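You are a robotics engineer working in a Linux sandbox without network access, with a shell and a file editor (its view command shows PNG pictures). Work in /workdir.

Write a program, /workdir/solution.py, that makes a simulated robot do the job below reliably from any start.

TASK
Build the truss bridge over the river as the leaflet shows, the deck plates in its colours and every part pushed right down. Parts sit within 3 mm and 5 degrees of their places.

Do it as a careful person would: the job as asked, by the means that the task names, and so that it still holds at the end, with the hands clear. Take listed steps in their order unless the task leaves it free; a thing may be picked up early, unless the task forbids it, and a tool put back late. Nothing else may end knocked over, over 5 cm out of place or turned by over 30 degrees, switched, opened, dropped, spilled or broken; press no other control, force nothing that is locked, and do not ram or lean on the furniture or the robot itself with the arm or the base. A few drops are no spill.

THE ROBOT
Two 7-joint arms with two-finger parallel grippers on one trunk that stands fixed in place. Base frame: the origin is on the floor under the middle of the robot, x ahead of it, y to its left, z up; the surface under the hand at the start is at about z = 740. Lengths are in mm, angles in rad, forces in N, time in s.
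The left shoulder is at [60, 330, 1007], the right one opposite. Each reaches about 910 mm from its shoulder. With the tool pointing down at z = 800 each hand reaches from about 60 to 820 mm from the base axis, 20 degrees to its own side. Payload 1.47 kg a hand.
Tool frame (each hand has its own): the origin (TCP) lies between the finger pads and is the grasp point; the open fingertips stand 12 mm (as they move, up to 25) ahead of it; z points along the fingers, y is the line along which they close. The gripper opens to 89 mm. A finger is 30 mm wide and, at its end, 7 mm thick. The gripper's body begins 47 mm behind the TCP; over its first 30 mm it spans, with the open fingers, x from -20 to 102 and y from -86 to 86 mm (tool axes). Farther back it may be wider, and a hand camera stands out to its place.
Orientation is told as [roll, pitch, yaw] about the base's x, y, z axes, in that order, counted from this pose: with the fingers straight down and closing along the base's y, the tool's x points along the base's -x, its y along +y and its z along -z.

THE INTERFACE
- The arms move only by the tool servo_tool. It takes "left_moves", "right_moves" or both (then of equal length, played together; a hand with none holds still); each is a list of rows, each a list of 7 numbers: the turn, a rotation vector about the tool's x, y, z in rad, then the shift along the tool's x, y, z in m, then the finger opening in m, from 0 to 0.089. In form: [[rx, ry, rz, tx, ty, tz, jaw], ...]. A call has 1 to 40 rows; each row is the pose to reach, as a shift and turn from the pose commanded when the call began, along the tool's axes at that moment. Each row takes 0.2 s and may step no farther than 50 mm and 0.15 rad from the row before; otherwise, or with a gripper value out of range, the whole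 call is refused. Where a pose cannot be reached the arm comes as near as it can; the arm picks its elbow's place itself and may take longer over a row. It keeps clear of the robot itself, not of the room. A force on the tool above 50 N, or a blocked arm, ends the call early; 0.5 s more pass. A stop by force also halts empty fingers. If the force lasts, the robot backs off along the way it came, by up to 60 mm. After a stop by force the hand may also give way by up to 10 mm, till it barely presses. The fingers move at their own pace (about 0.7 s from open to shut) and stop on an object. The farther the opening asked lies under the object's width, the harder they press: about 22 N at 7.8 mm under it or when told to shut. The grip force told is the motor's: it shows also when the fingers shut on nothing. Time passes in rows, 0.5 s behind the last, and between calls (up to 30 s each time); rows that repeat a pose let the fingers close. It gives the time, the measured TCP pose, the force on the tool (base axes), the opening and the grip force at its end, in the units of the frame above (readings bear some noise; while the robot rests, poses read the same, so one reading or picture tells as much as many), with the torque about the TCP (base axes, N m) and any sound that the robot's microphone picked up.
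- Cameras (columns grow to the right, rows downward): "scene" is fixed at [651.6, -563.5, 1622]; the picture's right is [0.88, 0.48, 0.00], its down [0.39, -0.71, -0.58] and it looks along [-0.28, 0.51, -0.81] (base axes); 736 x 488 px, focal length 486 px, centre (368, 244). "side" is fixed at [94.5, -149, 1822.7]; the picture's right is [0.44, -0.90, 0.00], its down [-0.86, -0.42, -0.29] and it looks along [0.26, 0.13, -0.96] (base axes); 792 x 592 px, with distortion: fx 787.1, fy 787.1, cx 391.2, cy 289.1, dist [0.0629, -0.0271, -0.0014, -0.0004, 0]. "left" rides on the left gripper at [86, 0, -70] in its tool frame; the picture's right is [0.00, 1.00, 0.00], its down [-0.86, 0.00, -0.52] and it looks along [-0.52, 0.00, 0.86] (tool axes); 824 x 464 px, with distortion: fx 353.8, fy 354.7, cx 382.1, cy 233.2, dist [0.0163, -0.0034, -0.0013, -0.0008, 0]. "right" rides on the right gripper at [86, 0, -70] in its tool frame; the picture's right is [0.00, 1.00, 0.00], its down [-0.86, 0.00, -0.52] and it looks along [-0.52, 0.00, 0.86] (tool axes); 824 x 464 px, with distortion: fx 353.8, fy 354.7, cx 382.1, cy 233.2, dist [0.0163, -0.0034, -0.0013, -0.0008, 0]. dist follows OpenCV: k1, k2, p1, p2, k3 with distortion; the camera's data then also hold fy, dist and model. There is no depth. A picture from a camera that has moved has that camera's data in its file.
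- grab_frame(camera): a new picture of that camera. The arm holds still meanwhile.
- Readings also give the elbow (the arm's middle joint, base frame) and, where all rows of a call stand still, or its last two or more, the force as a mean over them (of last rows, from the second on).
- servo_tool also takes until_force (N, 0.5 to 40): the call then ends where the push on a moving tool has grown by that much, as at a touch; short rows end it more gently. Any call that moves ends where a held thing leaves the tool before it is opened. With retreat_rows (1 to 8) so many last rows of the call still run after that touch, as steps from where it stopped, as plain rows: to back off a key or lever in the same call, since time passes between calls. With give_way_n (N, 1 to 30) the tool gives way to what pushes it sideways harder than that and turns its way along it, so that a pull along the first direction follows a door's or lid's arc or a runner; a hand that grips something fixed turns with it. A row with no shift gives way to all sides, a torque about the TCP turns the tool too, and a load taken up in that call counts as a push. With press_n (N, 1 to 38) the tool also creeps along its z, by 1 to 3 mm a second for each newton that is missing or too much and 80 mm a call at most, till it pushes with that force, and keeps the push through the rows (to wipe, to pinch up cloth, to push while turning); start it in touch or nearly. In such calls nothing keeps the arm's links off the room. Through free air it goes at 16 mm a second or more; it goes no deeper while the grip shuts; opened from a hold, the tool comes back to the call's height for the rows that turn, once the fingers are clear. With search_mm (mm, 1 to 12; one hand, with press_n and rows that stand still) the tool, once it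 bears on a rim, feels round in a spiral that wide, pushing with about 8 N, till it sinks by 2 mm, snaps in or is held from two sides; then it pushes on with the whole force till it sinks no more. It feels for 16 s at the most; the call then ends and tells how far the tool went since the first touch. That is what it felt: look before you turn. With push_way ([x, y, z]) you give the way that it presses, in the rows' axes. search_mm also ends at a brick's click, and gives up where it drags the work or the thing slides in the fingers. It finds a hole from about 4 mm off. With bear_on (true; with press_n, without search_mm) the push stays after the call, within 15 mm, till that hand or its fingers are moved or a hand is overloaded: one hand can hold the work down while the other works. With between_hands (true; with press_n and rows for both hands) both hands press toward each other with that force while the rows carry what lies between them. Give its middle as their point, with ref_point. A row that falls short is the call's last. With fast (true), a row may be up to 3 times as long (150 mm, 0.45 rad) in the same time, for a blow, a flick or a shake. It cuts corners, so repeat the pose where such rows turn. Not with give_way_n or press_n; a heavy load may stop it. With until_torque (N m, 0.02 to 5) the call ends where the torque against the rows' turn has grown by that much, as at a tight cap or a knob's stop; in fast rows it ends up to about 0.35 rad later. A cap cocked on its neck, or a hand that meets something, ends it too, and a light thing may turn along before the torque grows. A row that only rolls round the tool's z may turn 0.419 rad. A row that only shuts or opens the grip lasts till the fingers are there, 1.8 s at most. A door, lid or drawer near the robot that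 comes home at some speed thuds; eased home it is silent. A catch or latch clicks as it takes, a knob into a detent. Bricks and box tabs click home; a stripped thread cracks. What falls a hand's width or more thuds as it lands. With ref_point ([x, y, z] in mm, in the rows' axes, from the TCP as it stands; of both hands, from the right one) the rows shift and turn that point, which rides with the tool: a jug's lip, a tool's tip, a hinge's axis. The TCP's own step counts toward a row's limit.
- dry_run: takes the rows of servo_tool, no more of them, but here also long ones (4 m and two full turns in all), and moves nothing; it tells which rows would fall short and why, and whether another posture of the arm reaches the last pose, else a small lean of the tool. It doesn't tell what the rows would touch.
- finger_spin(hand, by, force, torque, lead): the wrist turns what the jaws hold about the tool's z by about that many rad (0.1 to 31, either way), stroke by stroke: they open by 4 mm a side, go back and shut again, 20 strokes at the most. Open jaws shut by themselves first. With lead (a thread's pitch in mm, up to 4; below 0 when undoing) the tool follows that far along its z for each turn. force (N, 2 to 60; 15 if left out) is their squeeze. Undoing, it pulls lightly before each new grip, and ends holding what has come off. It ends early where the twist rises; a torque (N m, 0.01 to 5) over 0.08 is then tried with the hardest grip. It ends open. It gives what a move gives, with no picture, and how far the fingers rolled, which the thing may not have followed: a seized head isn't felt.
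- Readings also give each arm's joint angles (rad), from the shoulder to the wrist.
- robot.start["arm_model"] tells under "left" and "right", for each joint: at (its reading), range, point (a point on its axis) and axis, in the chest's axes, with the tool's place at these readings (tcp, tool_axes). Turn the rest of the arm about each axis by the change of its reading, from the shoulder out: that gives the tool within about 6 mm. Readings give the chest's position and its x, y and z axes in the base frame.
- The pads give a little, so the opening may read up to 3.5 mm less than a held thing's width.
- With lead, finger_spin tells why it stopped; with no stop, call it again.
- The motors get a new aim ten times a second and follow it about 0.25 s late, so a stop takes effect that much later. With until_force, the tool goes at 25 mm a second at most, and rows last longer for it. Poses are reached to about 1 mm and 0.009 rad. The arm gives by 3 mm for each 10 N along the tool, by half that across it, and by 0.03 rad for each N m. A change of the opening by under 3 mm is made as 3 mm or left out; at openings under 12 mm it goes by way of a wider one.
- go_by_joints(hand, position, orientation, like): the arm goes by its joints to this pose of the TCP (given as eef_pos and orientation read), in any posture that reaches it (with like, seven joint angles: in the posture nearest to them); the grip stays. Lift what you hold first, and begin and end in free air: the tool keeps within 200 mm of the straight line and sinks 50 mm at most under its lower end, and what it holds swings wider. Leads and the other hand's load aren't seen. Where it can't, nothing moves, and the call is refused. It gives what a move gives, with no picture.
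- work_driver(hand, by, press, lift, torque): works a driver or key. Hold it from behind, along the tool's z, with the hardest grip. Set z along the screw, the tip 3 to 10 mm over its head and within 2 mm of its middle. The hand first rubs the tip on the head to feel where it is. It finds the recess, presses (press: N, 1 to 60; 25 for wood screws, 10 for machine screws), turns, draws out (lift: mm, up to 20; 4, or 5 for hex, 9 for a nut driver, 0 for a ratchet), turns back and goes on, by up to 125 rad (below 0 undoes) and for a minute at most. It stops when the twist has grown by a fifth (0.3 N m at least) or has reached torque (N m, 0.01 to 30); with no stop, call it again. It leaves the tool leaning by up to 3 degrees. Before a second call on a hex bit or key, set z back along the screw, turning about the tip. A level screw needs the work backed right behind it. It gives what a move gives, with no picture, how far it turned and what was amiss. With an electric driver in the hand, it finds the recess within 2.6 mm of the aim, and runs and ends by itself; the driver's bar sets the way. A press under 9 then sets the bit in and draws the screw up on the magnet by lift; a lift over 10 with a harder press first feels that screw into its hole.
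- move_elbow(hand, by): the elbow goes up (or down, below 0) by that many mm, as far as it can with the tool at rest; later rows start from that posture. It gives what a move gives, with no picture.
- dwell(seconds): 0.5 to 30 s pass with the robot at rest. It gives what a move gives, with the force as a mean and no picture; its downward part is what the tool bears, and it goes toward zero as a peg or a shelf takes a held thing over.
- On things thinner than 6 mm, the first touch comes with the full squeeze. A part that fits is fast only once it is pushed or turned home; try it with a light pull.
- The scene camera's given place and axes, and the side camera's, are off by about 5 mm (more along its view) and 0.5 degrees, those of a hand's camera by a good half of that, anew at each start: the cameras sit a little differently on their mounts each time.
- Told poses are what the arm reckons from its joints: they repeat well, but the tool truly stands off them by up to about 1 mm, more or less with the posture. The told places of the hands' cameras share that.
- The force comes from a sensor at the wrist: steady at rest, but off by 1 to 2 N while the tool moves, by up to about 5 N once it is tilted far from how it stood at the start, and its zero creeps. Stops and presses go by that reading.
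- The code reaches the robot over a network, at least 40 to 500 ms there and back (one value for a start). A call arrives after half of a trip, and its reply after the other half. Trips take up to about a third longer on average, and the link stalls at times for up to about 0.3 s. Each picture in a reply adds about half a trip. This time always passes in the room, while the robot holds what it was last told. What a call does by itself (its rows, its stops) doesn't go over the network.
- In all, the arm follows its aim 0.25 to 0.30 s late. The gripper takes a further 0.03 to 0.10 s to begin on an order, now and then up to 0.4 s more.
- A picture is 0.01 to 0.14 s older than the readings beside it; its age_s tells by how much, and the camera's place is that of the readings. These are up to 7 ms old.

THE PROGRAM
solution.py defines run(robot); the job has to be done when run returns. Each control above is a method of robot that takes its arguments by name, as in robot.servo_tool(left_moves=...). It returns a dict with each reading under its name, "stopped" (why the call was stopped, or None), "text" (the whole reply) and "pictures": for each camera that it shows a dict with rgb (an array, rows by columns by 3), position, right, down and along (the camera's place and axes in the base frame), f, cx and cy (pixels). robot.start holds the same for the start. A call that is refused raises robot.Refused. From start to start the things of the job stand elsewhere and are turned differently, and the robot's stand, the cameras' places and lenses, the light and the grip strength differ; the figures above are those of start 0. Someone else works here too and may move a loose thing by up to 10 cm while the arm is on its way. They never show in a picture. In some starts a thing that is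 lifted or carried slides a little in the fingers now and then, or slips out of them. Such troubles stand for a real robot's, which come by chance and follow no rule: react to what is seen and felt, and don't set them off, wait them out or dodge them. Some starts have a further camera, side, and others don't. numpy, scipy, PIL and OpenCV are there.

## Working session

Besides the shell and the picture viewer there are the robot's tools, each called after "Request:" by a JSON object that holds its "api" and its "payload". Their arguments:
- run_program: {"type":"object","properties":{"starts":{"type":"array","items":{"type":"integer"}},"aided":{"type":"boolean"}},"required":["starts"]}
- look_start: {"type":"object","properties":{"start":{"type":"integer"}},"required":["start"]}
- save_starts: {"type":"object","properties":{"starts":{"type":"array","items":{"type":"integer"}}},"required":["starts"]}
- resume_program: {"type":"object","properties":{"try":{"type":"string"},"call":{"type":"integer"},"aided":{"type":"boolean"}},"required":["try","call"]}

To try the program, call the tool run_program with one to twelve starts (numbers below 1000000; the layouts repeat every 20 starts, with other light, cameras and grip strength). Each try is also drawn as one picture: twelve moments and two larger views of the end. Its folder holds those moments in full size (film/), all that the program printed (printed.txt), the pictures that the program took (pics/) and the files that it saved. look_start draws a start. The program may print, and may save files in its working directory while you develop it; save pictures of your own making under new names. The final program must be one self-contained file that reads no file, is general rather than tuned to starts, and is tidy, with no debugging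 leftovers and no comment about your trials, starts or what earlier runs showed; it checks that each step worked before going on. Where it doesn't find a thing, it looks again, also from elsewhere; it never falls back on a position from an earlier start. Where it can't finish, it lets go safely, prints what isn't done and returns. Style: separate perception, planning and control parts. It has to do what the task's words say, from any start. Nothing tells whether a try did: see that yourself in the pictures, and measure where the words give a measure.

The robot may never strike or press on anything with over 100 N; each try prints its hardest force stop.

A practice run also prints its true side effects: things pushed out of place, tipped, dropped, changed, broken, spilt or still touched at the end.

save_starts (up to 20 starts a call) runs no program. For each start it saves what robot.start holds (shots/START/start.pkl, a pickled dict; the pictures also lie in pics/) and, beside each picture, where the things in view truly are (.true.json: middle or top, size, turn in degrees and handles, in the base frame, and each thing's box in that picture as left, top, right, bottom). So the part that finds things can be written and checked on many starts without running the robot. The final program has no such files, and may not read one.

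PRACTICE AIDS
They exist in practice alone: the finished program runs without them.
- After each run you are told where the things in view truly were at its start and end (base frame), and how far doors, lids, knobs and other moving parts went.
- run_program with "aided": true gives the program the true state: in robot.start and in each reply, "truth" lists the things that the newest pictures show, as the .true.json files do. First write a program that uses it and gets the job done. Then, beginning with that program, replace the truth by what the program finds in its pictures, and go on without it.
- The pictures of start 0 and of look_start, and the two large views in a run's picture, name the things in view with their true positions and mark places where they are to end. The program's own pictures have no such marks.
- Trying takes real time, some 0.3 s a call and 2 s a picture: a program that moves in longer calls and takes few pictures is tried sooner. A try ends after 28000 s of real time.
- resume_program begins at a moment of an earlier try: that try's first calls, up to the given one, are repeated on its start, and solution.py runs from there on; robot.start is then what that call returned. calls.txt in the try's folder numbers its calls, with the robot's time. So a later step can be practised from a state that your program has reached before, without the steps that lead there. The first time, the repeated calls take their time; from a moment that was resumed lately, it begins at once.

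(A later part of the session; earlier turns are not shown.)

```bash
cd /workdir && cat dev/e_plan.py
```

```text
# ----------------------------------------------------------------------------
# Planning: the order of building, grasps and routes
# ----------------------------------------------------------------------------

STANDOFF = 80.0


class Place:
    """Where a part goes. It sits by two points of its own on the places under it."""

    def __init__(self, shape, tint, position, yaw, seats):
        self.shape, self.tint, self.seats = shape, tint, seats
        self.nominal = pose(position, rot(EZ * yaw))
        self.part = None

    @property
    def name(self):
        kind = f"{self.tint} plate" if self.shape is PLATE else self.shape.name
        return f"the {kind} at ({self.nominal[0, 3]:.0f}, {self.nominal[1, 3]:.0f}) on the base"

    @property
    def supports(self):
        return list(dict.fromkeys(under for under, _ in self.seats))

    def goal(self):
        """The part's pose on the supports as they were last seen."""
        own = np.array([point for _, point in self.seats], float)
        found = np.array([apply(under.part.frame @ inverse(under.nominal) @ self.nominal, point)
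                          for under, point in self.seats])
        yaws = [np.arctan2(*(points[1] - points[0])[1::-1]) for points in (own, found)]
        axes = rot(EZ * (yaws[1] - yaws[0]))
        return pose(found.mean(0) - axes @ own.mean(0), axes)

    def turned_like(self, frame):
        """A part fits both ways round: gives the half turn, or none, that relates a pose to the goal."""
        return pose(axes=rot(EZ * np.pi * (frame[:3, 0] @ self.goal()[:3, 0] < 0)))

    def seats_well(self, frame, rise=2.5):
        """Whether a part at that pose is in its place and right down.

        Pegs and slots leave a part that is right down no room to be off sideways by a little.
        """
        errors = np.array([apply(frame @ self.turned_like(frame), point) - apply(self.goal(), point)
                           for _, point in self.seats])
        return np.abs(errors).max() < 5.5 and errors[:, 2].max() < rise and frame[2, 2] > np.cos(0.08)


def building_steps(base, tints):
    """The leaflet's steps in their order; each is a list of places."""
    ground, crosswise = Place(BASE, None, (0, 0, 0), 0, []), np.pi / 2
    ground.part = base
    piers = [Place(PIER, "wood", (x, 0, 27), crosswise, [(ground, (a, 0, -20)) for a in (-25, 25)])
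             for x in PIER_PLACES]
    girder = Place(GIRDER, "wood", (0, 0, 52), 0,
                   [(pier, (x, 0, -5)) for pier, x in zip(piers, PIER_PLACES)])
    plates = [Place(PLATE, tint, (x, 0, 62), 0, [(girder, (0, y, -5)) for y in (-14, 14)])
              for x, tint in zip(PLATE_PLACES, tints)]
    trusses = [Place(TRUSS, "wood", (0, y, 84.5), 0,
                     [(pier, (x, 0, -37.5)) for pier, x in zip(piers, PIER_PLACES)])
               for y in TRUSS_PLACES]
    ties = [Place(TIE, "wood", (x, 0, 124), crosswise,
                  [(truss, (y, 0, -2)) for truss, y in zip(trusses, TRUSS_PLACES)])
            for x in TIE_PLACES]
    return [piers, [girder], plates[2:4], plates[1::3], plates[::5], trusses[:1], trusses[1:],
            ties[::2], ties[1:2]]


class Grasp:
    """A way to hold a part. `hold` is the tool's pose in the part's frame."""

    def __init__(self, hold, width, cost):
        self.hold, self.width, self.cost = hold, width, cost


def pad_contact(shape, tip):
    """Where pads whose tips are at that pose would meet a part: its width between them,
    its middle, the area touched and the centre of that area. None if they do not grip."""
    points = apply(tip, grid(np.arange(-17, 17.1, 2), [0], np.arange(1, -36, -2)))
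    inside = (np.abs(apply(inverse(tip), points)[:, 0]) < 15.5) & (apply(inverse(tip), points)[:, 2] < 0)
    solids, across = shape.solids, tip[:3, 1]
    local = (points - solids.frames[:, None, :3, 3]) @ solids.frames[:, :3, :3]
    own_across = np.abs(across @ solids.frames[:, :3, :3])
    met = ((np.abs(local) < solids.halves[:, None]) | (own_across[:, None] > 0.9)).all(2)
    faces, areas = [], []
    for side in (-1, 1):
        extent = side * solids.frames[:, :3, 3] @ across + (own_across * solids.halves).sum(1)
        heights = np.where(met, extent[:, None], -np.inf).max(0)
        faces.append(heights.max())
        areas.append(inside & (heights > heights.max() - 0.3))
    both = areas[0] & areas[1]
    if both.sum() * 4 < 80:
        return None
    return sum(faces), (faces[1] - faces[0]) / 2, both.sum() * 4, points[both].mean(0)


@functools.cache
def grasps(shape, up):
    """The grasps of a part that has that face up, the surest first."""
    up, found = np.array(up), []
    thickness = shape.size @ np.abs(up)
    for across in np.vstack([np.eye(3), -np.eye(3)]):
        if abs(across @ up) > 0.5 or shape.size @ np.abs(across) > 76:
            continue
        side = np.cross(across, up)
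        length = min(shape.size @ np.abs(side), 130)
        for pitch, offset, share in itertools.product(
                np.radians(np.arange(-60, 61, 15)),
                (0, -0.15, 0.15, -0.25, 0.25, -0.35, 0.35, -0.42, 0.42), (1, 0.8, 0.62, 0.45, 0.3)):
            corner = 15 * abs(np.sin(pitch))
            depth = share * min(thickness - 1.5, 19 + corner)
            approach = -np.cos(pitch) * up - np.sin(pitch) * side
            tip = pose(offset * length * side + (thickness / 2 - depth + corner) * up,
                       np.array([np.cross(across, approach), across, approach]).T)
            contact = pad_contact(shape, tip)
            if contact:
                width, middle, area, centre = contact
                hold = nudged(tip, [0, middle, -finger_reach(width - 2), 0, 0, 0])
                lever = abs(centre @ side) * (0.04 if shape is not TIE else 0.02)
                found.append(Grasp(hold, width, 2 * abs(pitch) + lever + 300 / area + 2 * (1 - share)))
    return sorted(found, key=lambda grasp: grasp.cost)


def strut_grasps(face):
    """Grasps of a truss by a diagonal, from one face. They slant so that the hand can both
    take it up lying and hold it upright."""
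    found = []
    for strut, pitch, depth in itertools.product(TRUSS.solids.frames[2:6], (0.85, 0.7, 1.0), (8, 4.5, 2.2)):
        upward = strut[:3, 0] * np.sign(strut[2, 0])
        approach = -np.cos(pitch) * face - np.sin(pitch) * upward
        across = np.sin(pitch) * face - np.cos(pitch) * upward
        tip = pose(strut[:3, 3] - depth * face + 15 * across,
                   np.array([across, np.cross(approach, across), approach]).T)
        cost = 4 / depth + 2 * abs(pitch - 0.85) + 0.01 * abs(strut[0, 3])
        found.append(Grasp(backed(tip, finger_reach(7)), 9.0, cost))
    return sorted(found, key=lambda grasp: grasp.cost)


class Move:
    """One carry of a part, to its place in the bridge or to a spot on the board."""

    def __init__(self, hand, part, grasp, jaw, target, release, place):
        self.hand, self.part, self.grasp, self.jaw = hand, part, grasp, jaw
        self.target, self.release, self.place = target, release, place
        self.pick, self.width, self.origin = part.frame @ grasp.hold, grasp.width, part.frame


class Drag:
    """A slide of a part under the shut fingertips, to where it can be grasped."""

    def __init__(self, hand, part, pick, shift):
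        self.hand, self.part, self.pick, self.shift = hand, part, pick, shift
        self.jaw, self.width, self.origin = 0.0, 0.0, part.frame


def backed(tool, distance):
    return shifted(tool, -distance * tool[:3, 2])


class Planner:
    OUTSKIRTS = mirrored((505, 900, -185, 600, -18, 4), (560, 900, -185, 600, -18, 100))
    SPOTS = np.vstack([grid(range(200, 351, 25), range(-90, 151, 30), [0]),
                       grid((420, 460), range(-60, 181, 40), [0]), grid((0, 50, 100), [-95], [0])])

    def __init__(self, bench, chains):
        self.bench, self.chains = bench, chains
        self.outskirts = self.OUTSKIRTS.moved(bench.site)
        self.failed = []

    def hands_for(self, position):
        """The hands that may work at a position, the nearer first."""
        left = position[1] - self.bench.site[1, 3] * 0.7
        hands = HANDS if left > 0 else HANDS[::-1]
        return hands if abs(left) < 130 else hands[:1]

    def reach_cost(self, hand, tool):
        chain = self.chains[hand]
        joints = chain.posture(tool)
        if joints is None or chain.leeway(joints) < 0 or \
                chain.forearm(joints).clearance(self.bench.leaflet) < 15:
            return np.inf
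        return 2 * max(0, 0.2 - chain.leeway(joints))

    def tool_cost(self, hand, tool, width, spares, obstacles):
        """What speaks against closing or opening the fingers at a pose, and the opening for it."""
        if tool[2, 2] > -0.45 or abs(tool[2, 1]) > 0.8 or \
                fingers(width).moved(tool).clearance(obstacles, 1) < 0.3:
            return np.inf, None
        options = []
        for rank, spare in enumerate(spares):
            jaw = min(width + spare, WIDEST)
            shape = gripper(jaw)
            swept = sum((shape.moved(backed(tool, back)) for back in (20, 45, STANDOFF)), shape.moved(tool))
            if swept.clearance(obstacles, 1) > 0.3:
                tight = shape.grown([2.5, 2.5, 0]).moved(tool).clearance(obstacles, 1) < 0
                options.append((0.5 * rank + 1.2 * tight + (swept.clearance(self.outskirts, 1) < 0), jaw))
                if not tight:
                    break
        if not options:
            return np.inf, None
        cost, jaw = min(options)
        cost += 3 * max(0, abs(tool[2, 1]) - 0.3)
        cost += 2 * sum(gap(tool, other)[0] < 10 and gap(tool, other)[1] < 0.2 for other in self.failed)
        lift = np.clip(self.bench.table + 130 - tool[2, 3], 40, 90) * EZ
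        stops = [tool, shifted(tool, lift), backed(tool, STANDOFF)]
        if tool[2, 2] > -0.95:
            stops.append(shifted(stops[2], lift / 2))
        return cost + 2 * max(self.reach_cost(hand, stop) for stop in stops), jaw

    def direct(self, part, place, limit):
        """The best single carry of a part into its place, if one costs less than the limit."""
        obstacles, goal = self.bench.obstacles(part), place.goal()
        goals = [goal, nudged(goal, [0, 0, 0, 0, 0, np.pi])]
        if part.shape is PLATE and part.frame[2, 2] < 0:
            part.frame = part.frame @ HALF_TURN
        lowest, best = limit, None
        for rank, hand in enumerate(self.hands_for(part.frame[:3, 3])):
            for grasp in grasps(part.shape, tuple(upper_face(part.frame))):
                if grasp.cost >= lowest:
                    break
                cost = grasp.cost + 0.5 * rank + 2 * np.arccos(np.clip(-grasp.hold[2, 2], -1, 1)) ** 2
                if cost >= lowest:
                    continue
                ends = [(*self.tool_cost(hand, goal @ grasp.hold, grasp.width, (12, 7), obstacles), goal)
                        for goal in goals]
                end_cost, release, goal = min(ends, key=lambda end: end[0])
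                if cost + end_cost >= lowest:
                    continue
                start_cost, jaw = self.tool_cost(hand, part.frame @ grasp.hold, grasp.width,
                                                 (18, 9), obstacles)
                if cost + end_cost + start_cost < lowest:
                    lowest = cost + end_cost + start_cost
                    best = Move(hand, part, grasp, jaw, goal, release, place)
        return best

    def free_poses(self, hand, part, up):
        """Poses on the board with that face up and room around them, the roomiest first."""
        side, standing, found = -self.chains[hand].side, self.bench.standing(part), []
        for spot, yaw in itertools.product(self.SPOTS * [side, 1, 1], np.arange(4) * np.pi / 4):
            frame = self.bench.site @ pose(spot + 40 * EZ, rot(EZ * yaw) @ align(up, EZ))
            frame = self.bench.laid_flat(part.shape, frame)
            room = Solids(frame, part.shape.size / 2).clearance(standing + self.bench.grounds[2], 45)
            if room > 14 and np.abs(self.bench.slope(part.shape, frame)).max() < 0.01:
                found.append((room - 0.03 * np.hypot(abs(spot[0]) - 230, spot[1]), frame))
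        found.sort(key=lambda item: -item[0])
        return [frame @ pose(axes=rot(up * turn)) for _, frame in found for turn in (0, np.pi)]

    def set_down(self, hand, grasp, poses, obstacles):
        """The carries with one grasp that end in one of some poses."""
        for target in poses:
            cost, release = self.tool_cost(hand, target @ grasp.hold, grasp.width, (20,), obstacles)
            if cost < 1.5:
                yield target, release

    def leads_on(self, part, frame, suits):
        before, part.frame = part.frame, frame
        suited = suits(part)
        part.frame = before
        return suited

    def dragged(self, part, suits):
        """A drag after which `suits` holds, or None."""
        obstacles, middle = self.bench.obstacles(part), part.frame[:3, 3]
        if part.shape is TRUSS:
            return None
        central = np.linalg.norm(part.solids.frames[:, :2, 3] - middle[:2], axis=1) < 12
        top = part.solids.corners()[central, :, 2].max()
        hand, touches = self.hands_for(middle)[0], []
        for lean, swing, turn in itertools.product((0.3, 0.55, -0.3, 0.85), (0, -0.6, 0.6), (0, np.pi)):
            heading = self.chains[hand].bearing(middle) + swing
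            tool = pose(middle, rot(EZ * heading) @ rot(-EY * lean) @ tool_axes(turn))
            corners = fingers(0).moved(tool).corners().reshape(-1, 3)
            tip = corners[corners[:, 2] < corners[:, 2].min() + 0.5].mean(0)
            touches.append(shifted(tool, [*middle[:2], top] - tip))
        touches = sorted(((self.tool_cost(hand, tool, 0, (4,), obstacles)[0] + 2 * tool[2, 2], tool)
                          for tool in touches), key=lambda touch: touch[0])
        for shift in np.vstack([far * spokes(8) for far in (45, 90, 140)]) @ self.bench.site[:3, :3].T:
            rooms = [part.solids.moved(pose(share * shift + 2 * EZ)).clearance(obstacles, 1)
                     for share in np.linspace(0, 1, 7)]
            if min(rooms) < min(rooms[0], 1) - 0.5:
                continue
            usable = [tool for cost, tool in touches[:4] if np.isfinite(
                cost + self.tool_cost(hand, shifted(tool, shift), 0, (4,), obstacles)[0])]
            if usable and self.leads_on(part, shifted(part.frame, shift), suits):
                return Drag(hand, part, usable[0], shift)
        return None

    def carrying_grasps(self, hand, part, ups, obstacles):
        """The best few grasps with which a part can be set down with one of some faces up."""
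        up, options, usable = upper_face(part.frame), [], []
        for grasp, new_up in itertools.product(grasps(part.shape, tuple(up)), ups):
            lean = np.arccos(np.clip(-grasp.hold[:3, 2] @ new_up, -1, 1))
            if lean < 1.1 and abs(grasp.hold[:3, 1] @ new_up) < 0.5:
                options.append((grasp.cost + 4 * lean ** 2 * (new_up @ up < 0.5), grasp, new_up))
        for cost, grasp, new_up in sorted(options, key=lambda option: option[0]):
            if len(usable) >= 6 and cost > usable[5][0]:
                break
            lowest = (gripper(grasp.width).moved(grasp.hold).corners() @ new_up).min()
            room = lowest - (part.shape.solids.corners() @ new_up).min()
            if room > 1:
                extra, jaw = self.tool_cost(hand, part.frame @ grasp.hold, grasp.width, (18, 9), obstacles)
                if np.isfinite(extra):
                    usable.append((cost + extra + (room < 2.5), grasp, new_up, jaw))
                    usable.sort(key=lambda option: option[0])
        return [option[1:] for option in usable[:6]]

    def staged(self, part, ups, suits):
        """A carry to a free spot, with one of some faces up, after which `suits` holds."""
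        obstacles = self.bench.obstacles(part)
        for hand in self.hands_for(part.frame[:3, 3]):
            free = {tuple(up): self.free_poses(hand, part, up)[:120] for up in ups}
            for grasp, up, jaw in self.carrying_grasps(hand, part, ups, obstacles):
                ends = self.set_down(hand, grasp, free[tuple(up)], obstacles)
                for target, release in itertools.islice(ends, 4):
                    if self.leads_on(part, target, suits):
                        return Move(hand, part, grasp, jaw, target, release, None)
        return None

    def righted(self, part):
        """The best carry of a fallen truss into a free slot, or None."""
        obstacles, options = self.bench.obstacles(part), []
        slots = [slot @ pose(axes=rot(EZ * turn)) for slot in self.bench.free_slots(TRUSS) for turn in (0, np.pi)]
        for hand, grasp in itertools.product(self.hands_for(part.frame[:3, 3]),
                                             strut_grasps(EY if part.frame[2, 1] > 0 else -EY)):
            cost, jaw = self.tool_cost(hand, part.frame @ grasp.hold, grasp.width, (12, 7), obstacles)
            for slot in slots if np.isfinite(cost) else ():
                end_cost, release = self.tool_cost(hand, slot @ grasp.hold, grasp.width, (12,), obstacles)
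                options.append((grasp.cost + cost + end_cost, Move(hand, part, grasp, jaw, slot, release, None)))
        cost, move = min(options, key=lambda option: option[0], default=(np.inf, None))
        return move if np.isfinite(cost) else None

    def towards(self, part, place):
        """The carry into its place, or one that tips a lying part on towards upright."""
        move, up = self.direct(part, place, 4.5), upper_face(part.frame)
        if move is None and part.shape is TRUSS and self.bench.slot_at(TRUSS, part.frame) is None:
            move = self.righted(part)
        if move is None and part.shape in (PIER, TIE) and up[2] < 0.5:
            move = self.staged(part, [EZ] if up[0] else [EX, -EX], lambda part: self.towards(part, place))
        return move

    def by_carrying(self, part, place):
        return (self.towards(part, place)
                or self.staged(part, [upper_face(part.frame)], lambda part: self.towards(part, place))
                or self.direct(part, place, 9))

    def making_room(self, part, suits):
        """A move of a loose neighbour after which `suits` holds, or None."""
        for other in self.bench.loose():
            if other is not part and other.solids.clearance(part.solids, 70) < 70 and \
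                    self.leads_on(other, shifted(other.frame, -1000 * EZ), suits):
                move = self.staged(other, [upper_face(other.frame)], suits) or self.dragged(other, suits)
                if move:
                    return move
        return None

    def plan(self, part, place):
        """The next thing to do to bring a part into its place, or None."""
        def suits(_):
            return self.by_carrying(part, place)

        return suits(part) or self.making_room(part, suits) or self.dragged(part, suits)

    def revise(self, move):
        """Adapts a move to the part's newly measured pose; tells whether it is still good."""
        distance, angle = gap(move.origin, move.part.frame)
        move.pick, move.origin = move.part.frame @ inverse(move.origin) @ move.pick, move.part.frame
        cost, _ = self.tool_cost(move.hand, move.pick, move.width, (move.jaw - move.width,),
                                 self.bench.obstacles(move.part))
        return distance < 10 and angle < 0.2 and np.isfinite(cost)

    def lookouts(self, hand, target, distance, turn):
        """Tool poses from which the hand's camera sees a point: from above and from two sides."""
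        chain, obstacles, found = self.chains[hand], self.bench.obstacles(), []
        for pitches in ((0.45, 0.2), (0, 0.2, 0.45), (0, 0.2, 0.45)):
            for pitch, yaw in itertools.product(pitches, np.array([3, 2, 6, 1, 5, 7, 4]) * np.pi / 4):
                yaw = chain.bearing(target) + chain.side * (yaw + turn)
                axes = tool_axes(yaw, pitch)
                eye = target - distance * axes @ CAMERA_SIGHT
                tool = pose(eye - axes @ CAMERA_SEAT, axes)
                if all(abs(wrap(yaw - other)) > 1.2 for other, _ in found) and \
                        gripper(WIDEST).moved(tool).clearance(obstacles) > 25 and \
                        not self.bench.leaflet.hide(target[None], eye)[0] and \
                        np.isfinite(self.reach_cost(hand, tool)):
                    found.append((yaw, tool))
                    break
        return [tool for _, tool in sorted(found, key=lambda item: chain.side * item[0])]

    def aside(self, hand, tool, opening):
        """A pose beside the given one for a second picture, or None."""
        obstacles, ways = self.bench.obstacles(), (70 * tool[:3, 1], -70 * tool[:3, 1])
        for way, rise in itertools.product(sorted(ways, key=lambda way: way[0]), (10, 40)):
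            poses = [shifted(tool, share * (way + rise * EZ)) for share in (0.3, 0.6, 1)]
            if all(gripper(opening).moved(stop).clearance(obstacles) > 12 for stop in poses) and \
                    np.isfinite(self.reach_cost(hand, poses[-1])):
                return poses[-1]
        return None

    def route(self, hand, start, joints, goal, load, obstacles, lowest):
        """Poses to pass on the way to a goal: up, across and down. `load` rides on the tool."""
        chain, options = self.chains[hand], []

        def room(first, stops):
            poses = [first] + chain.path(first, joints, stops, 20, 0.15)
            return min(load.moved(tool).clearance(obstacles, 15) for tool in poses), poses

        def raised(tool, height):
            return shifted(tool, EZ * max(0, height - load.moved(tool).corners()[..., 2].min()))

        for height, bulge in itertools.product(self.bench.table + np.arange(lowest, 300, 20), (0, 70, -70, 140)):
            ends = raised(start, height), raised(goal, height)
            across, poses = room(ends[0], ends[1:])
            stops = [*ends, goal]
            if bulge:
                stops.insert(1, shifted(poses[len(poses) // 2], -bulge * self.bench.site[:3, 1]))
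                across, poses = room(ends[0], stops[1:3])
            if across < 3 or not all(chain.reaches(tool) for tool in poses[4::4] + poses[-1:]):
                continue
            if all(room(low, [high])[0] > min(3, room(low, [low])[0] - 1)
                   for low, high in zip((start, goal), ends)):
                if across >= 15:
                    return stops
                options.append((across, stops))
        return max(options, key=lambda option: option[0])[1] if options else None
```

```bash
cd /workdir && cat dev/g_build.py; cat v/k8.py
```

```text
# ----------------------------------------------------------------------------
# Control: the job
# ----------------------------------------------------------------------------

class Builder:
    HOVER = 30.0
    ENTRY = 15.0
    MOST_MOVES = 90
    MOST_SETBACKS = 20
    MOST_SWEEPS = 3

    def __init__(self, robot):
        readings = dict(robot.start)
        self.arms = {hand: Arm(robot, hand, readings) for hand in HANDS}
        self.arm = self.arms["left"]
        self.bench = self.planner = None
        self.steps, self.kit = [], []
        self.held = self.move = None
        self.doubt, self.sweeps, self.halts = None, 0, 0

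    # Getting about

    def rest(self, arm, site):
        return pose((340, site[1, 3] / 2 + 420 * arm.side, 1000), tool_axes(arm.side * np.pi / 2))

    def travel(self, goal):
        """Takes the working hand, and what it holds, clear of everything to a pose."""
        arm, load, carried = self.arm, gripper(max(self.arm.jaw, self.arm.opening)), ()
        if self.held:
            part, hold = self.held
            load, carried = load + part.shape.solids.moved(inverse(hold)), (part,)
        arm.raise_elbow()
        stops = self.planner.route(arm.hand, arm.aim, arm.joints, goal, load, self.bench.obstacles(*carried),
                                   50 if self.held and not self.missing() else 90)
        if stops is None or not arm.move(*stops):
            raise Setback(f"The {arm.hand} hand did not get where it was to go.")

    def park(self):
        rest = self.rest(self.arm, self.bench.site)
        if gap(self.arm.aim, rest)[0] > 10:
            self.travel(rest)

    def work_with(self, hand):
        """Makes a hand the working one; the other waits out of its way."""
        if hand != self.arm.hand:
            self.park()
            self.arm = self.arms[hand]
        return self.arm

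    # Looking over the workplace

    def find_site(self):
        for x, y, yaw in ((400, 250, 0.2), (330, 170, 0.6), (480, 200, 0.3), (400, 380, 0.1)):
            for arm in self.arms.values():
                arm.jaw = WIDEST
                arm.swing(pose((x, y * arm.side, 1060), tool_axes(yaw * arm.side, 0.45)))
            views = {hand: [arm.look()] for hand, arm in self.arms.items()}
            site = find_base(views["left"] + views["right"])
            if site is not None:
                return site, views
        raise Setback("The river base was not found.")

    def feel_height(self, arm, site):
        """Touches the base with the shut fingers; gives its pose at the height that was felt."""
        reach, arm.jaw = finger_reach(0) + BASE.size[2] / 2, 0.0
        touch = pose(site[:3, 3] + reach * EZ, arm.aim[:3, :3])
        arm.move(shifted(touch, 70 * EZ))
        arm.move(shifted(touch, 12 * EZ), stride=5, until_force=5)
        arm.move(shifted(touch, -12 * EZ), stride=2, until_force=4)
        rise = arm.pose[2, 3] - touch[2, 3]
        arm.move(shifted(arm.aim, 40 * EZ))
        arm.jaw = WIDEST
        return shifted(site, rise * EZ) if abs(rise) < 10 else site

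    def calibrate_camera(self, arm, site, views):
        """Learns from the base how a camera sits and tints; gives the base's pose as it sees it."""
        above, around = site[:3, 3] + 142 * EZ, []
        yaws = arm.chain.bearing(above) + arm.side * np.array([1, 3, 5, 7]) * np.pi / 4
        arm.swing(pose(above + 80 * EZ, tool_axes(yaws[0])))
        site = self.feel_height(arm, site)
        for yaw in yaws:
            arm.move(pose(above, tool_axes(yaw)))
            around.append(arm.look())
        arm.move(shifted(arm.aim, 110 * EZ))
        worth, arm.seat, site = calibrate(around, arm.seat, site)
        if worth < 0.5:
            raise Setback(f"The {arm.hand} hand's camera does not see the base as expected.")
        for view in around + views:
            view.frame = view.tool @ arm.seat
        arm.cast = board_cast(around + views, site)
        for view in views:
            view.cast, view.masks = arm.cast, {}
        return site

    def survey_poses(self, arm, site):
        return [pose(site[:3, 3] + (x, y * arm.side, z), tool_axes(yaw * arm.side, pitch))
                for x, y, z, yaw, pitch in ((112, 288, 264, 0.4, 0.3), (70, 410, 285, np.pi / 2, 0.45))]

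    def read_leaflet(self, views):
        """Finds the leaflet and gives the tints that it shows for the deck plates."""
        for y in (None, -100, -200, 0):
            if y is not None:
                arm = self.work_with("right")
                arm.swing(pose(self.bench.site[:3, 3] + (30, y, 280), tool_axes(-0.2, 0.2)))
                views = [arm.look()]
            plan = find_plan(views, self.bench.site)
            tints = None if plan is None else read_plan(views, plan)
            if tints:
                self.bench.leaflet = Bench.LEAFLET.moved(plan @ inverse(PLAN_ON_LEAFLET))
                return tints
        raise Setback("The leaflet could not be read.")

    def prepare(self):
        site, views = self.find_site()
        self.arms["right"].swing(self.rest(self.arms["right"], site))
        sites = []
        for hand, arm in self.arms.items():
            sites.append(self.calibrate_camera(arm, site, views[hand]))
            for tool in self.survey_poses(arm, site):
                arm.swing(tool)
                views[hand].append(arm.look())
            arm.swing(self.rest(arm, site))
        site = pose(np.mean(sites, 0)[:3, 3], Rotation.from_matrix(np.array(sites)[:, :3, :3]).mean().as_matrix())
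        self.bench = Bench(site)
        self.planner = Planner(self.bench, {hand: arm.chain for hand, arm in self.arms.items()})
        views = views["left"] + views["right"]
        self.steps = building_steps(Part(BASE, None, site), self.read_leaflet(views))
        order = (PLATE, TRUSS, GIRDER, PIER, TIE)
        self.kit = sorted(((place.shape, place.tint) for step in self.steps for place in step),
                          key=lambda kind: order.index(kind[0]))
        self.bench.update(views, self.kit)

    def missing(self):
        return bool(self.bench.lacking(self.kit))

    def look_around(self, point, distance=280):
        """Pictures of a spot from several sides."""
        views = []
        for hand in self.planner.hands_for(point):
            for tool in self.planner.lookouts(hand, point, distance, 0.3 * self.sweeps)[:3 - len(views)]:
                self.work_with(hand).jaw = WIDEST
                try:
                    self.travel(tool)
                    views.append(self.arm.look())
                except Setback as setback:
                    print(setback)
        return views

    def take_stock(self, point):
        views = self.look_around(np.r_[point[:2], self.bench.table + 20])
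        self.bench.update(views, self.kit)
        if self.missing():
            self.bench.update(views, self.kit, point)

    def search(self):
        """Looks again around the spot in doubt and, while parts are missing, everywhere."""
        if self.doubt is not None:
            self.take_stock(self.doubt)
        if self.missing() and self.sweeps < self.MOST_SWEEPS:
            self.sweeps += 1
            for spot in apply(self.bench.site, [(0, 40, 0), (-300, 0, 0), (-380, 220, 0),
                                                (300, 0, 0), (380, 220, 0)]):
                if self.missing():
                    self.take_stock(spot)

    # Handling one part

    def approach(self, move):
        """Brings a hand before a part; tells whether the move is still good on a close look."""
        part = move.part
        self.work_with(move.hand).jaw = move.jaw
        self.planner.failed.append(move.pick)
        self.travel(backed(move.pick, STANDOFF))
        self.doubt = part.frame[:3, 3]
        views = [self.arm.look()]
        if not self.bench.confirm(views, part, 16):
            self.bench.forget(part)
            raise Setback(f"The {part.shape.name} is no longer where it was.")
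        self.planner.failed.pop()
        self.bench.refresh(views, part)
        return self.planner.revise(move) and self.arm.move(backed(move.pick, 50))

    def holding(self):
        return self.held is not None and self.arm.opening > self.move.width / 2

    def regard(self):
        """Measures how the held part sits in the fingers; gives the picture."""
        if not self.holding():
            raise Setback("The part slipped out of the fingers.")
        part, hold = self.held
        views, tool = [self.arm.look()], self.arm.pose
        part.frame = tool @ inverse(hold)
        self.bench.follow_in_hand(views, part, tool)
        self.held = part, inverse(part.frame) @ tool
        return views

    def pick_up(self, move):
        arm, part = self.arm, move.part
        arm.move(move.pick, stride=5, until_force=8)
        self.planner.failed.append(move.pick)
        if gap(arm.pose, move.pick)[0] > 2.5:
            raise Setback(f"The fingers met something on their way to the {part.shape.name}.")
        arm.grip(0)
        if not -5 < arm.opening - move.grasp.width < 2 or \
                not self.bench.follow_in_hand([arm.look()], part, arm.pose):
            arm.grip(move.jaw)
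            raise Setback(f"The fingers did not close on the {part.shape.name}.")
        self.planner.failed.pop()
        self.held, self.move = (part, inverse(part.frame) @ arm.pose), move
        if not arm.move(shifted(arm.aim, self.HOVER * EZ), stride=8):
            raise Setback(f"The {part.shape.name} did not come up freely.")

    def lower(self, target):
        """Lowers the held part until it bears; gives how far over the target it then is."""
        tool = target @ self.held[1]
        self.arm.move(shifted(tool, self.ENTRY * EZ), stride=5, until_force=6)
        self.arm.move(shifted(tool, -5 * EZ), stride=2, until_force=6)
        return self.arm.pose[2, 3] - tool[2, 3]

    def let_go(self, opening):
        """Opens the fingers and backs off; gives pictures of the part from two places."""
        arm, (part, hold) = self.arm, self.held
        part.frame, self.held = arm.pose @ inverse(hold), None
        self.doubt = part.frame[:3, 3]
        arm.grip(opening)
        arm.move(backed(arm.aim, STANDOFF), stride=15)
        views, aside = [arm.look()], self.planner.aside(arm.hand, arm.aim, opening)
        if aside is not None and arm.move(aside):
            views.append(arm.look())
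        return views

    def set_down(self, target, release):
        part, hold = self.held
        self.travel(shifted(target @ hold, self.HOVER * EZ))
        self.regard()
        self.lower(target)
        if not self.bench.confirm(self.let_go(release), part, 12):
            self.bench.parts.remove(part)
            raise Setback(f"The {part.shape.name} did not stay as it was set down.")

    def push_home(self, place):
        """One attempt at setting the held part in; tells whether it went right down."""
        arm, part = self.arm, self.held[0]
        views = self.regard()
        for under in place.supports:
            self.bench.follow_seated(views, under.part, under.nominal[2, 3])
        target = place.goal() @ place.turned_like(part.frame)
        if self.lower(target) > 2.5:
            arm.press(9, [arm.aim] * 3, search_mm=3)
        arm.press(10, [arm.aim] * 3)
        self.regard()
        # The camera sees a held truss only edge-on, which tells its height less exactly.
        return place.seats_well(part.frame, 5 if part.shape is TRUSS else 2.8)

    def build_in(self, move):
        part, place = move.part, move.place
        self.travel(shifted(move.target @ self.held[1], self.HOVER * EZ))
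        for _ in range(3):
            if self.push_home(place):
                break
            self.arm.move(shifted(self.arm.aim, 10 * EZ), shifted(move.target @ self.held[1], self.HOVER * EZ),
                          stride=5)
        else:
            raise Setback(f"The {part.shape.name} would not go into its place.")
        views = self.let_go(move.release)
        if not self.bench.follow_released(views, part):
            self.bench.parts.remove(part)
            raise Setback(f"The {part.shape.name} did not stay in its place.")
        if not place.seats_well(part.frame):
            raise Setback(f"The {part.shape.name} does not sit right.")
        part.frame = part.frame @ place.turned_like(part.frame)
        part.seated, place.part, self.sweeps = True, part, 0
        self.bench.follow_seated(views, part, place.nominal[2, 3])

    def drag(self, move):
        arm = self.arm
        arm.move(shifted(move.pick, -4 * EZ), stride=4, until_force=4)
        if gap(arm.pose, move.pick)[0] > 5:
            self.planner.failed.append(move.pick)
            raise Setback(f"The fingers did not come down on the {move.part.shape.name}.")
        arm.press(5, [shifted(arm.aim, share * move.shift) for share in np.linspace(0, 1, 20)])
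        move.part.frame = shifted(move.part.frame, move.shift)
        arm.move(backed(arm.aim, STANDOFF), stride=15)

    # The whole job

    def next_move(self, places):
        """The next move for one of some open places; the shortest way first."""
        self.bench.slots.update({place: (place.shape, place.goal()) for place in places})
        pairs = [(part, place) for place in places for part in self.bench.loose()
                 if (part.shape, part.tint) == (place.shape, place.tint)]
        for part, place in sorted(pairs, key=lambda pair: gap(pair[0].frame, pair[1].goal())[0]):
            move = self.planner.plan(part, place)
            if move:
                part.stuck, self.halts = False, 0
                return move
        for part, _ in pairs:
            part.stuck, self.doubt = True, part.frame[:3, 3]
        self.halts += 1
        raise Setback(f"No part can be brought to {places[0].name}.")

    def advance(self, places):
        self.doubt = None
        move = self.next_move(places)
        if not self.approach(move):
            return
        if isinstance(move, Drag):
            self.drag(move)
            return
        self.pick_up(move)
        if move.place:
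            self.build_in(move)
        else:
            self.set_down(move.target, move.release)

    def empty_hand(self):
        """After a setback: puts back what the working hand still holds, and backs it off."""
        arm = self.arm
        if self.held:
            arm.grip(0)
        if self.holding():
            arm.move(shifted(arm.aim, 15 * EZ), stride=8)
            self.set_down(self.move.origin, self.move.jaw)
        elif self.held:
            self.bench.parts.remove(self.held[0])
            self.held, self.doubt = None, arm.pose[:3, 3]
        if gripper(arm.opening).moved(arm.pose).clearance(self.bench.obstacles()) < 12:
            arm.move(backed(arm.aim, 50), stride=15)

    def open_places(self):
        """The places of the first step that is not finished."""
        return next(filter(None, ([place for place in step if place.part is None]
                                  for step in self.steps)), [])

    def build(self):
        troubled, setbacks = self.missing(), 0
        for _ in range(self.MOST_MOVES):
            try:
                if troubled:
                    self.empty_hand()
                    self.search()
                    troubled = False
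                if not self.open_places():
                    return
                self.advance(self.open_places())
            except Setback as setback:
                print(setback)
                troubled, setbacks = True, setbacks + 1
                if setbacks == self.MOST_SETBACKS or self.halts > self.MOST_SWEEPS:
                    return

    def withdraw(self):
        """Sets down where it is whatever is still held, and takes the hand clear."""
        if self.holding():
            self.arm.move(shifted(self.arm.aim, (self.bench.table - self.arm.aim[2, 3]) * EZ),
                          stride=5, until_force=6)
            self.let_go(self.move.jaw)
        self.held = None
        self.park()


def run(robot):
    builder = Builder(robot)
    try:
        builder.prepare()
        builder.build()
        builder.withdraw()
    except Setback as setback:
        print(setback)
    undone = [place.name for step in builder.steps for place in step if place.part is None]
    if undone or not builder.steps:
        print("Not done:", ", ".join(undone) or "the whole bridge")
    else:
        print("The bridge is built.")
import sys,re; sys.path.insert(0,'dev'); sys.path.insert(0,'v')
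from tr import *
from k4 import cases
last=None; out=[]
for run,n,part,tint in cases('012','014')[int(sys.argv[1])::2]:
    if run!=last: T=Trace(run); last=run
    N=[m for m in T.states if m>n][:3]; b=T.bench(N[-1]); views=[T.view(m) for m in N]
    name,kw,r=T.calls[n-1]; p=np.array(r[('left' if 'left_moves' in kw else 'right')+'_eef_pos'])
    kinds={(TIE,'wood'),(SHAPES[part],tint)}|({(PLATE,'yellow')} if part in('tie','truss') else set())
    for sh,t in kinds:
        if sh is TRUSS: continue
        tr=[np.array(t_['centre']) for m in N for t_ in T.truth(m) if sh.name in t_['name']]; kept=[]
        for w,q in b.candidates(views,sh,t,p):
            if w>0.48 and q.solids.clearance(b.standing())>-5 and all(gap(q.frame,o.frame)[0]>10 for o in b.parts+kept):
                e=min([np.linalg.norm(q.frame[:3,3]-c) for c in tr],default=99); kept.append(q); out.append((run,N,sh.name,t,q.frame,w,e))
    pickle.dump(out,open(f'v/fp{sys.argv[1]}.pkl','wb'))
```

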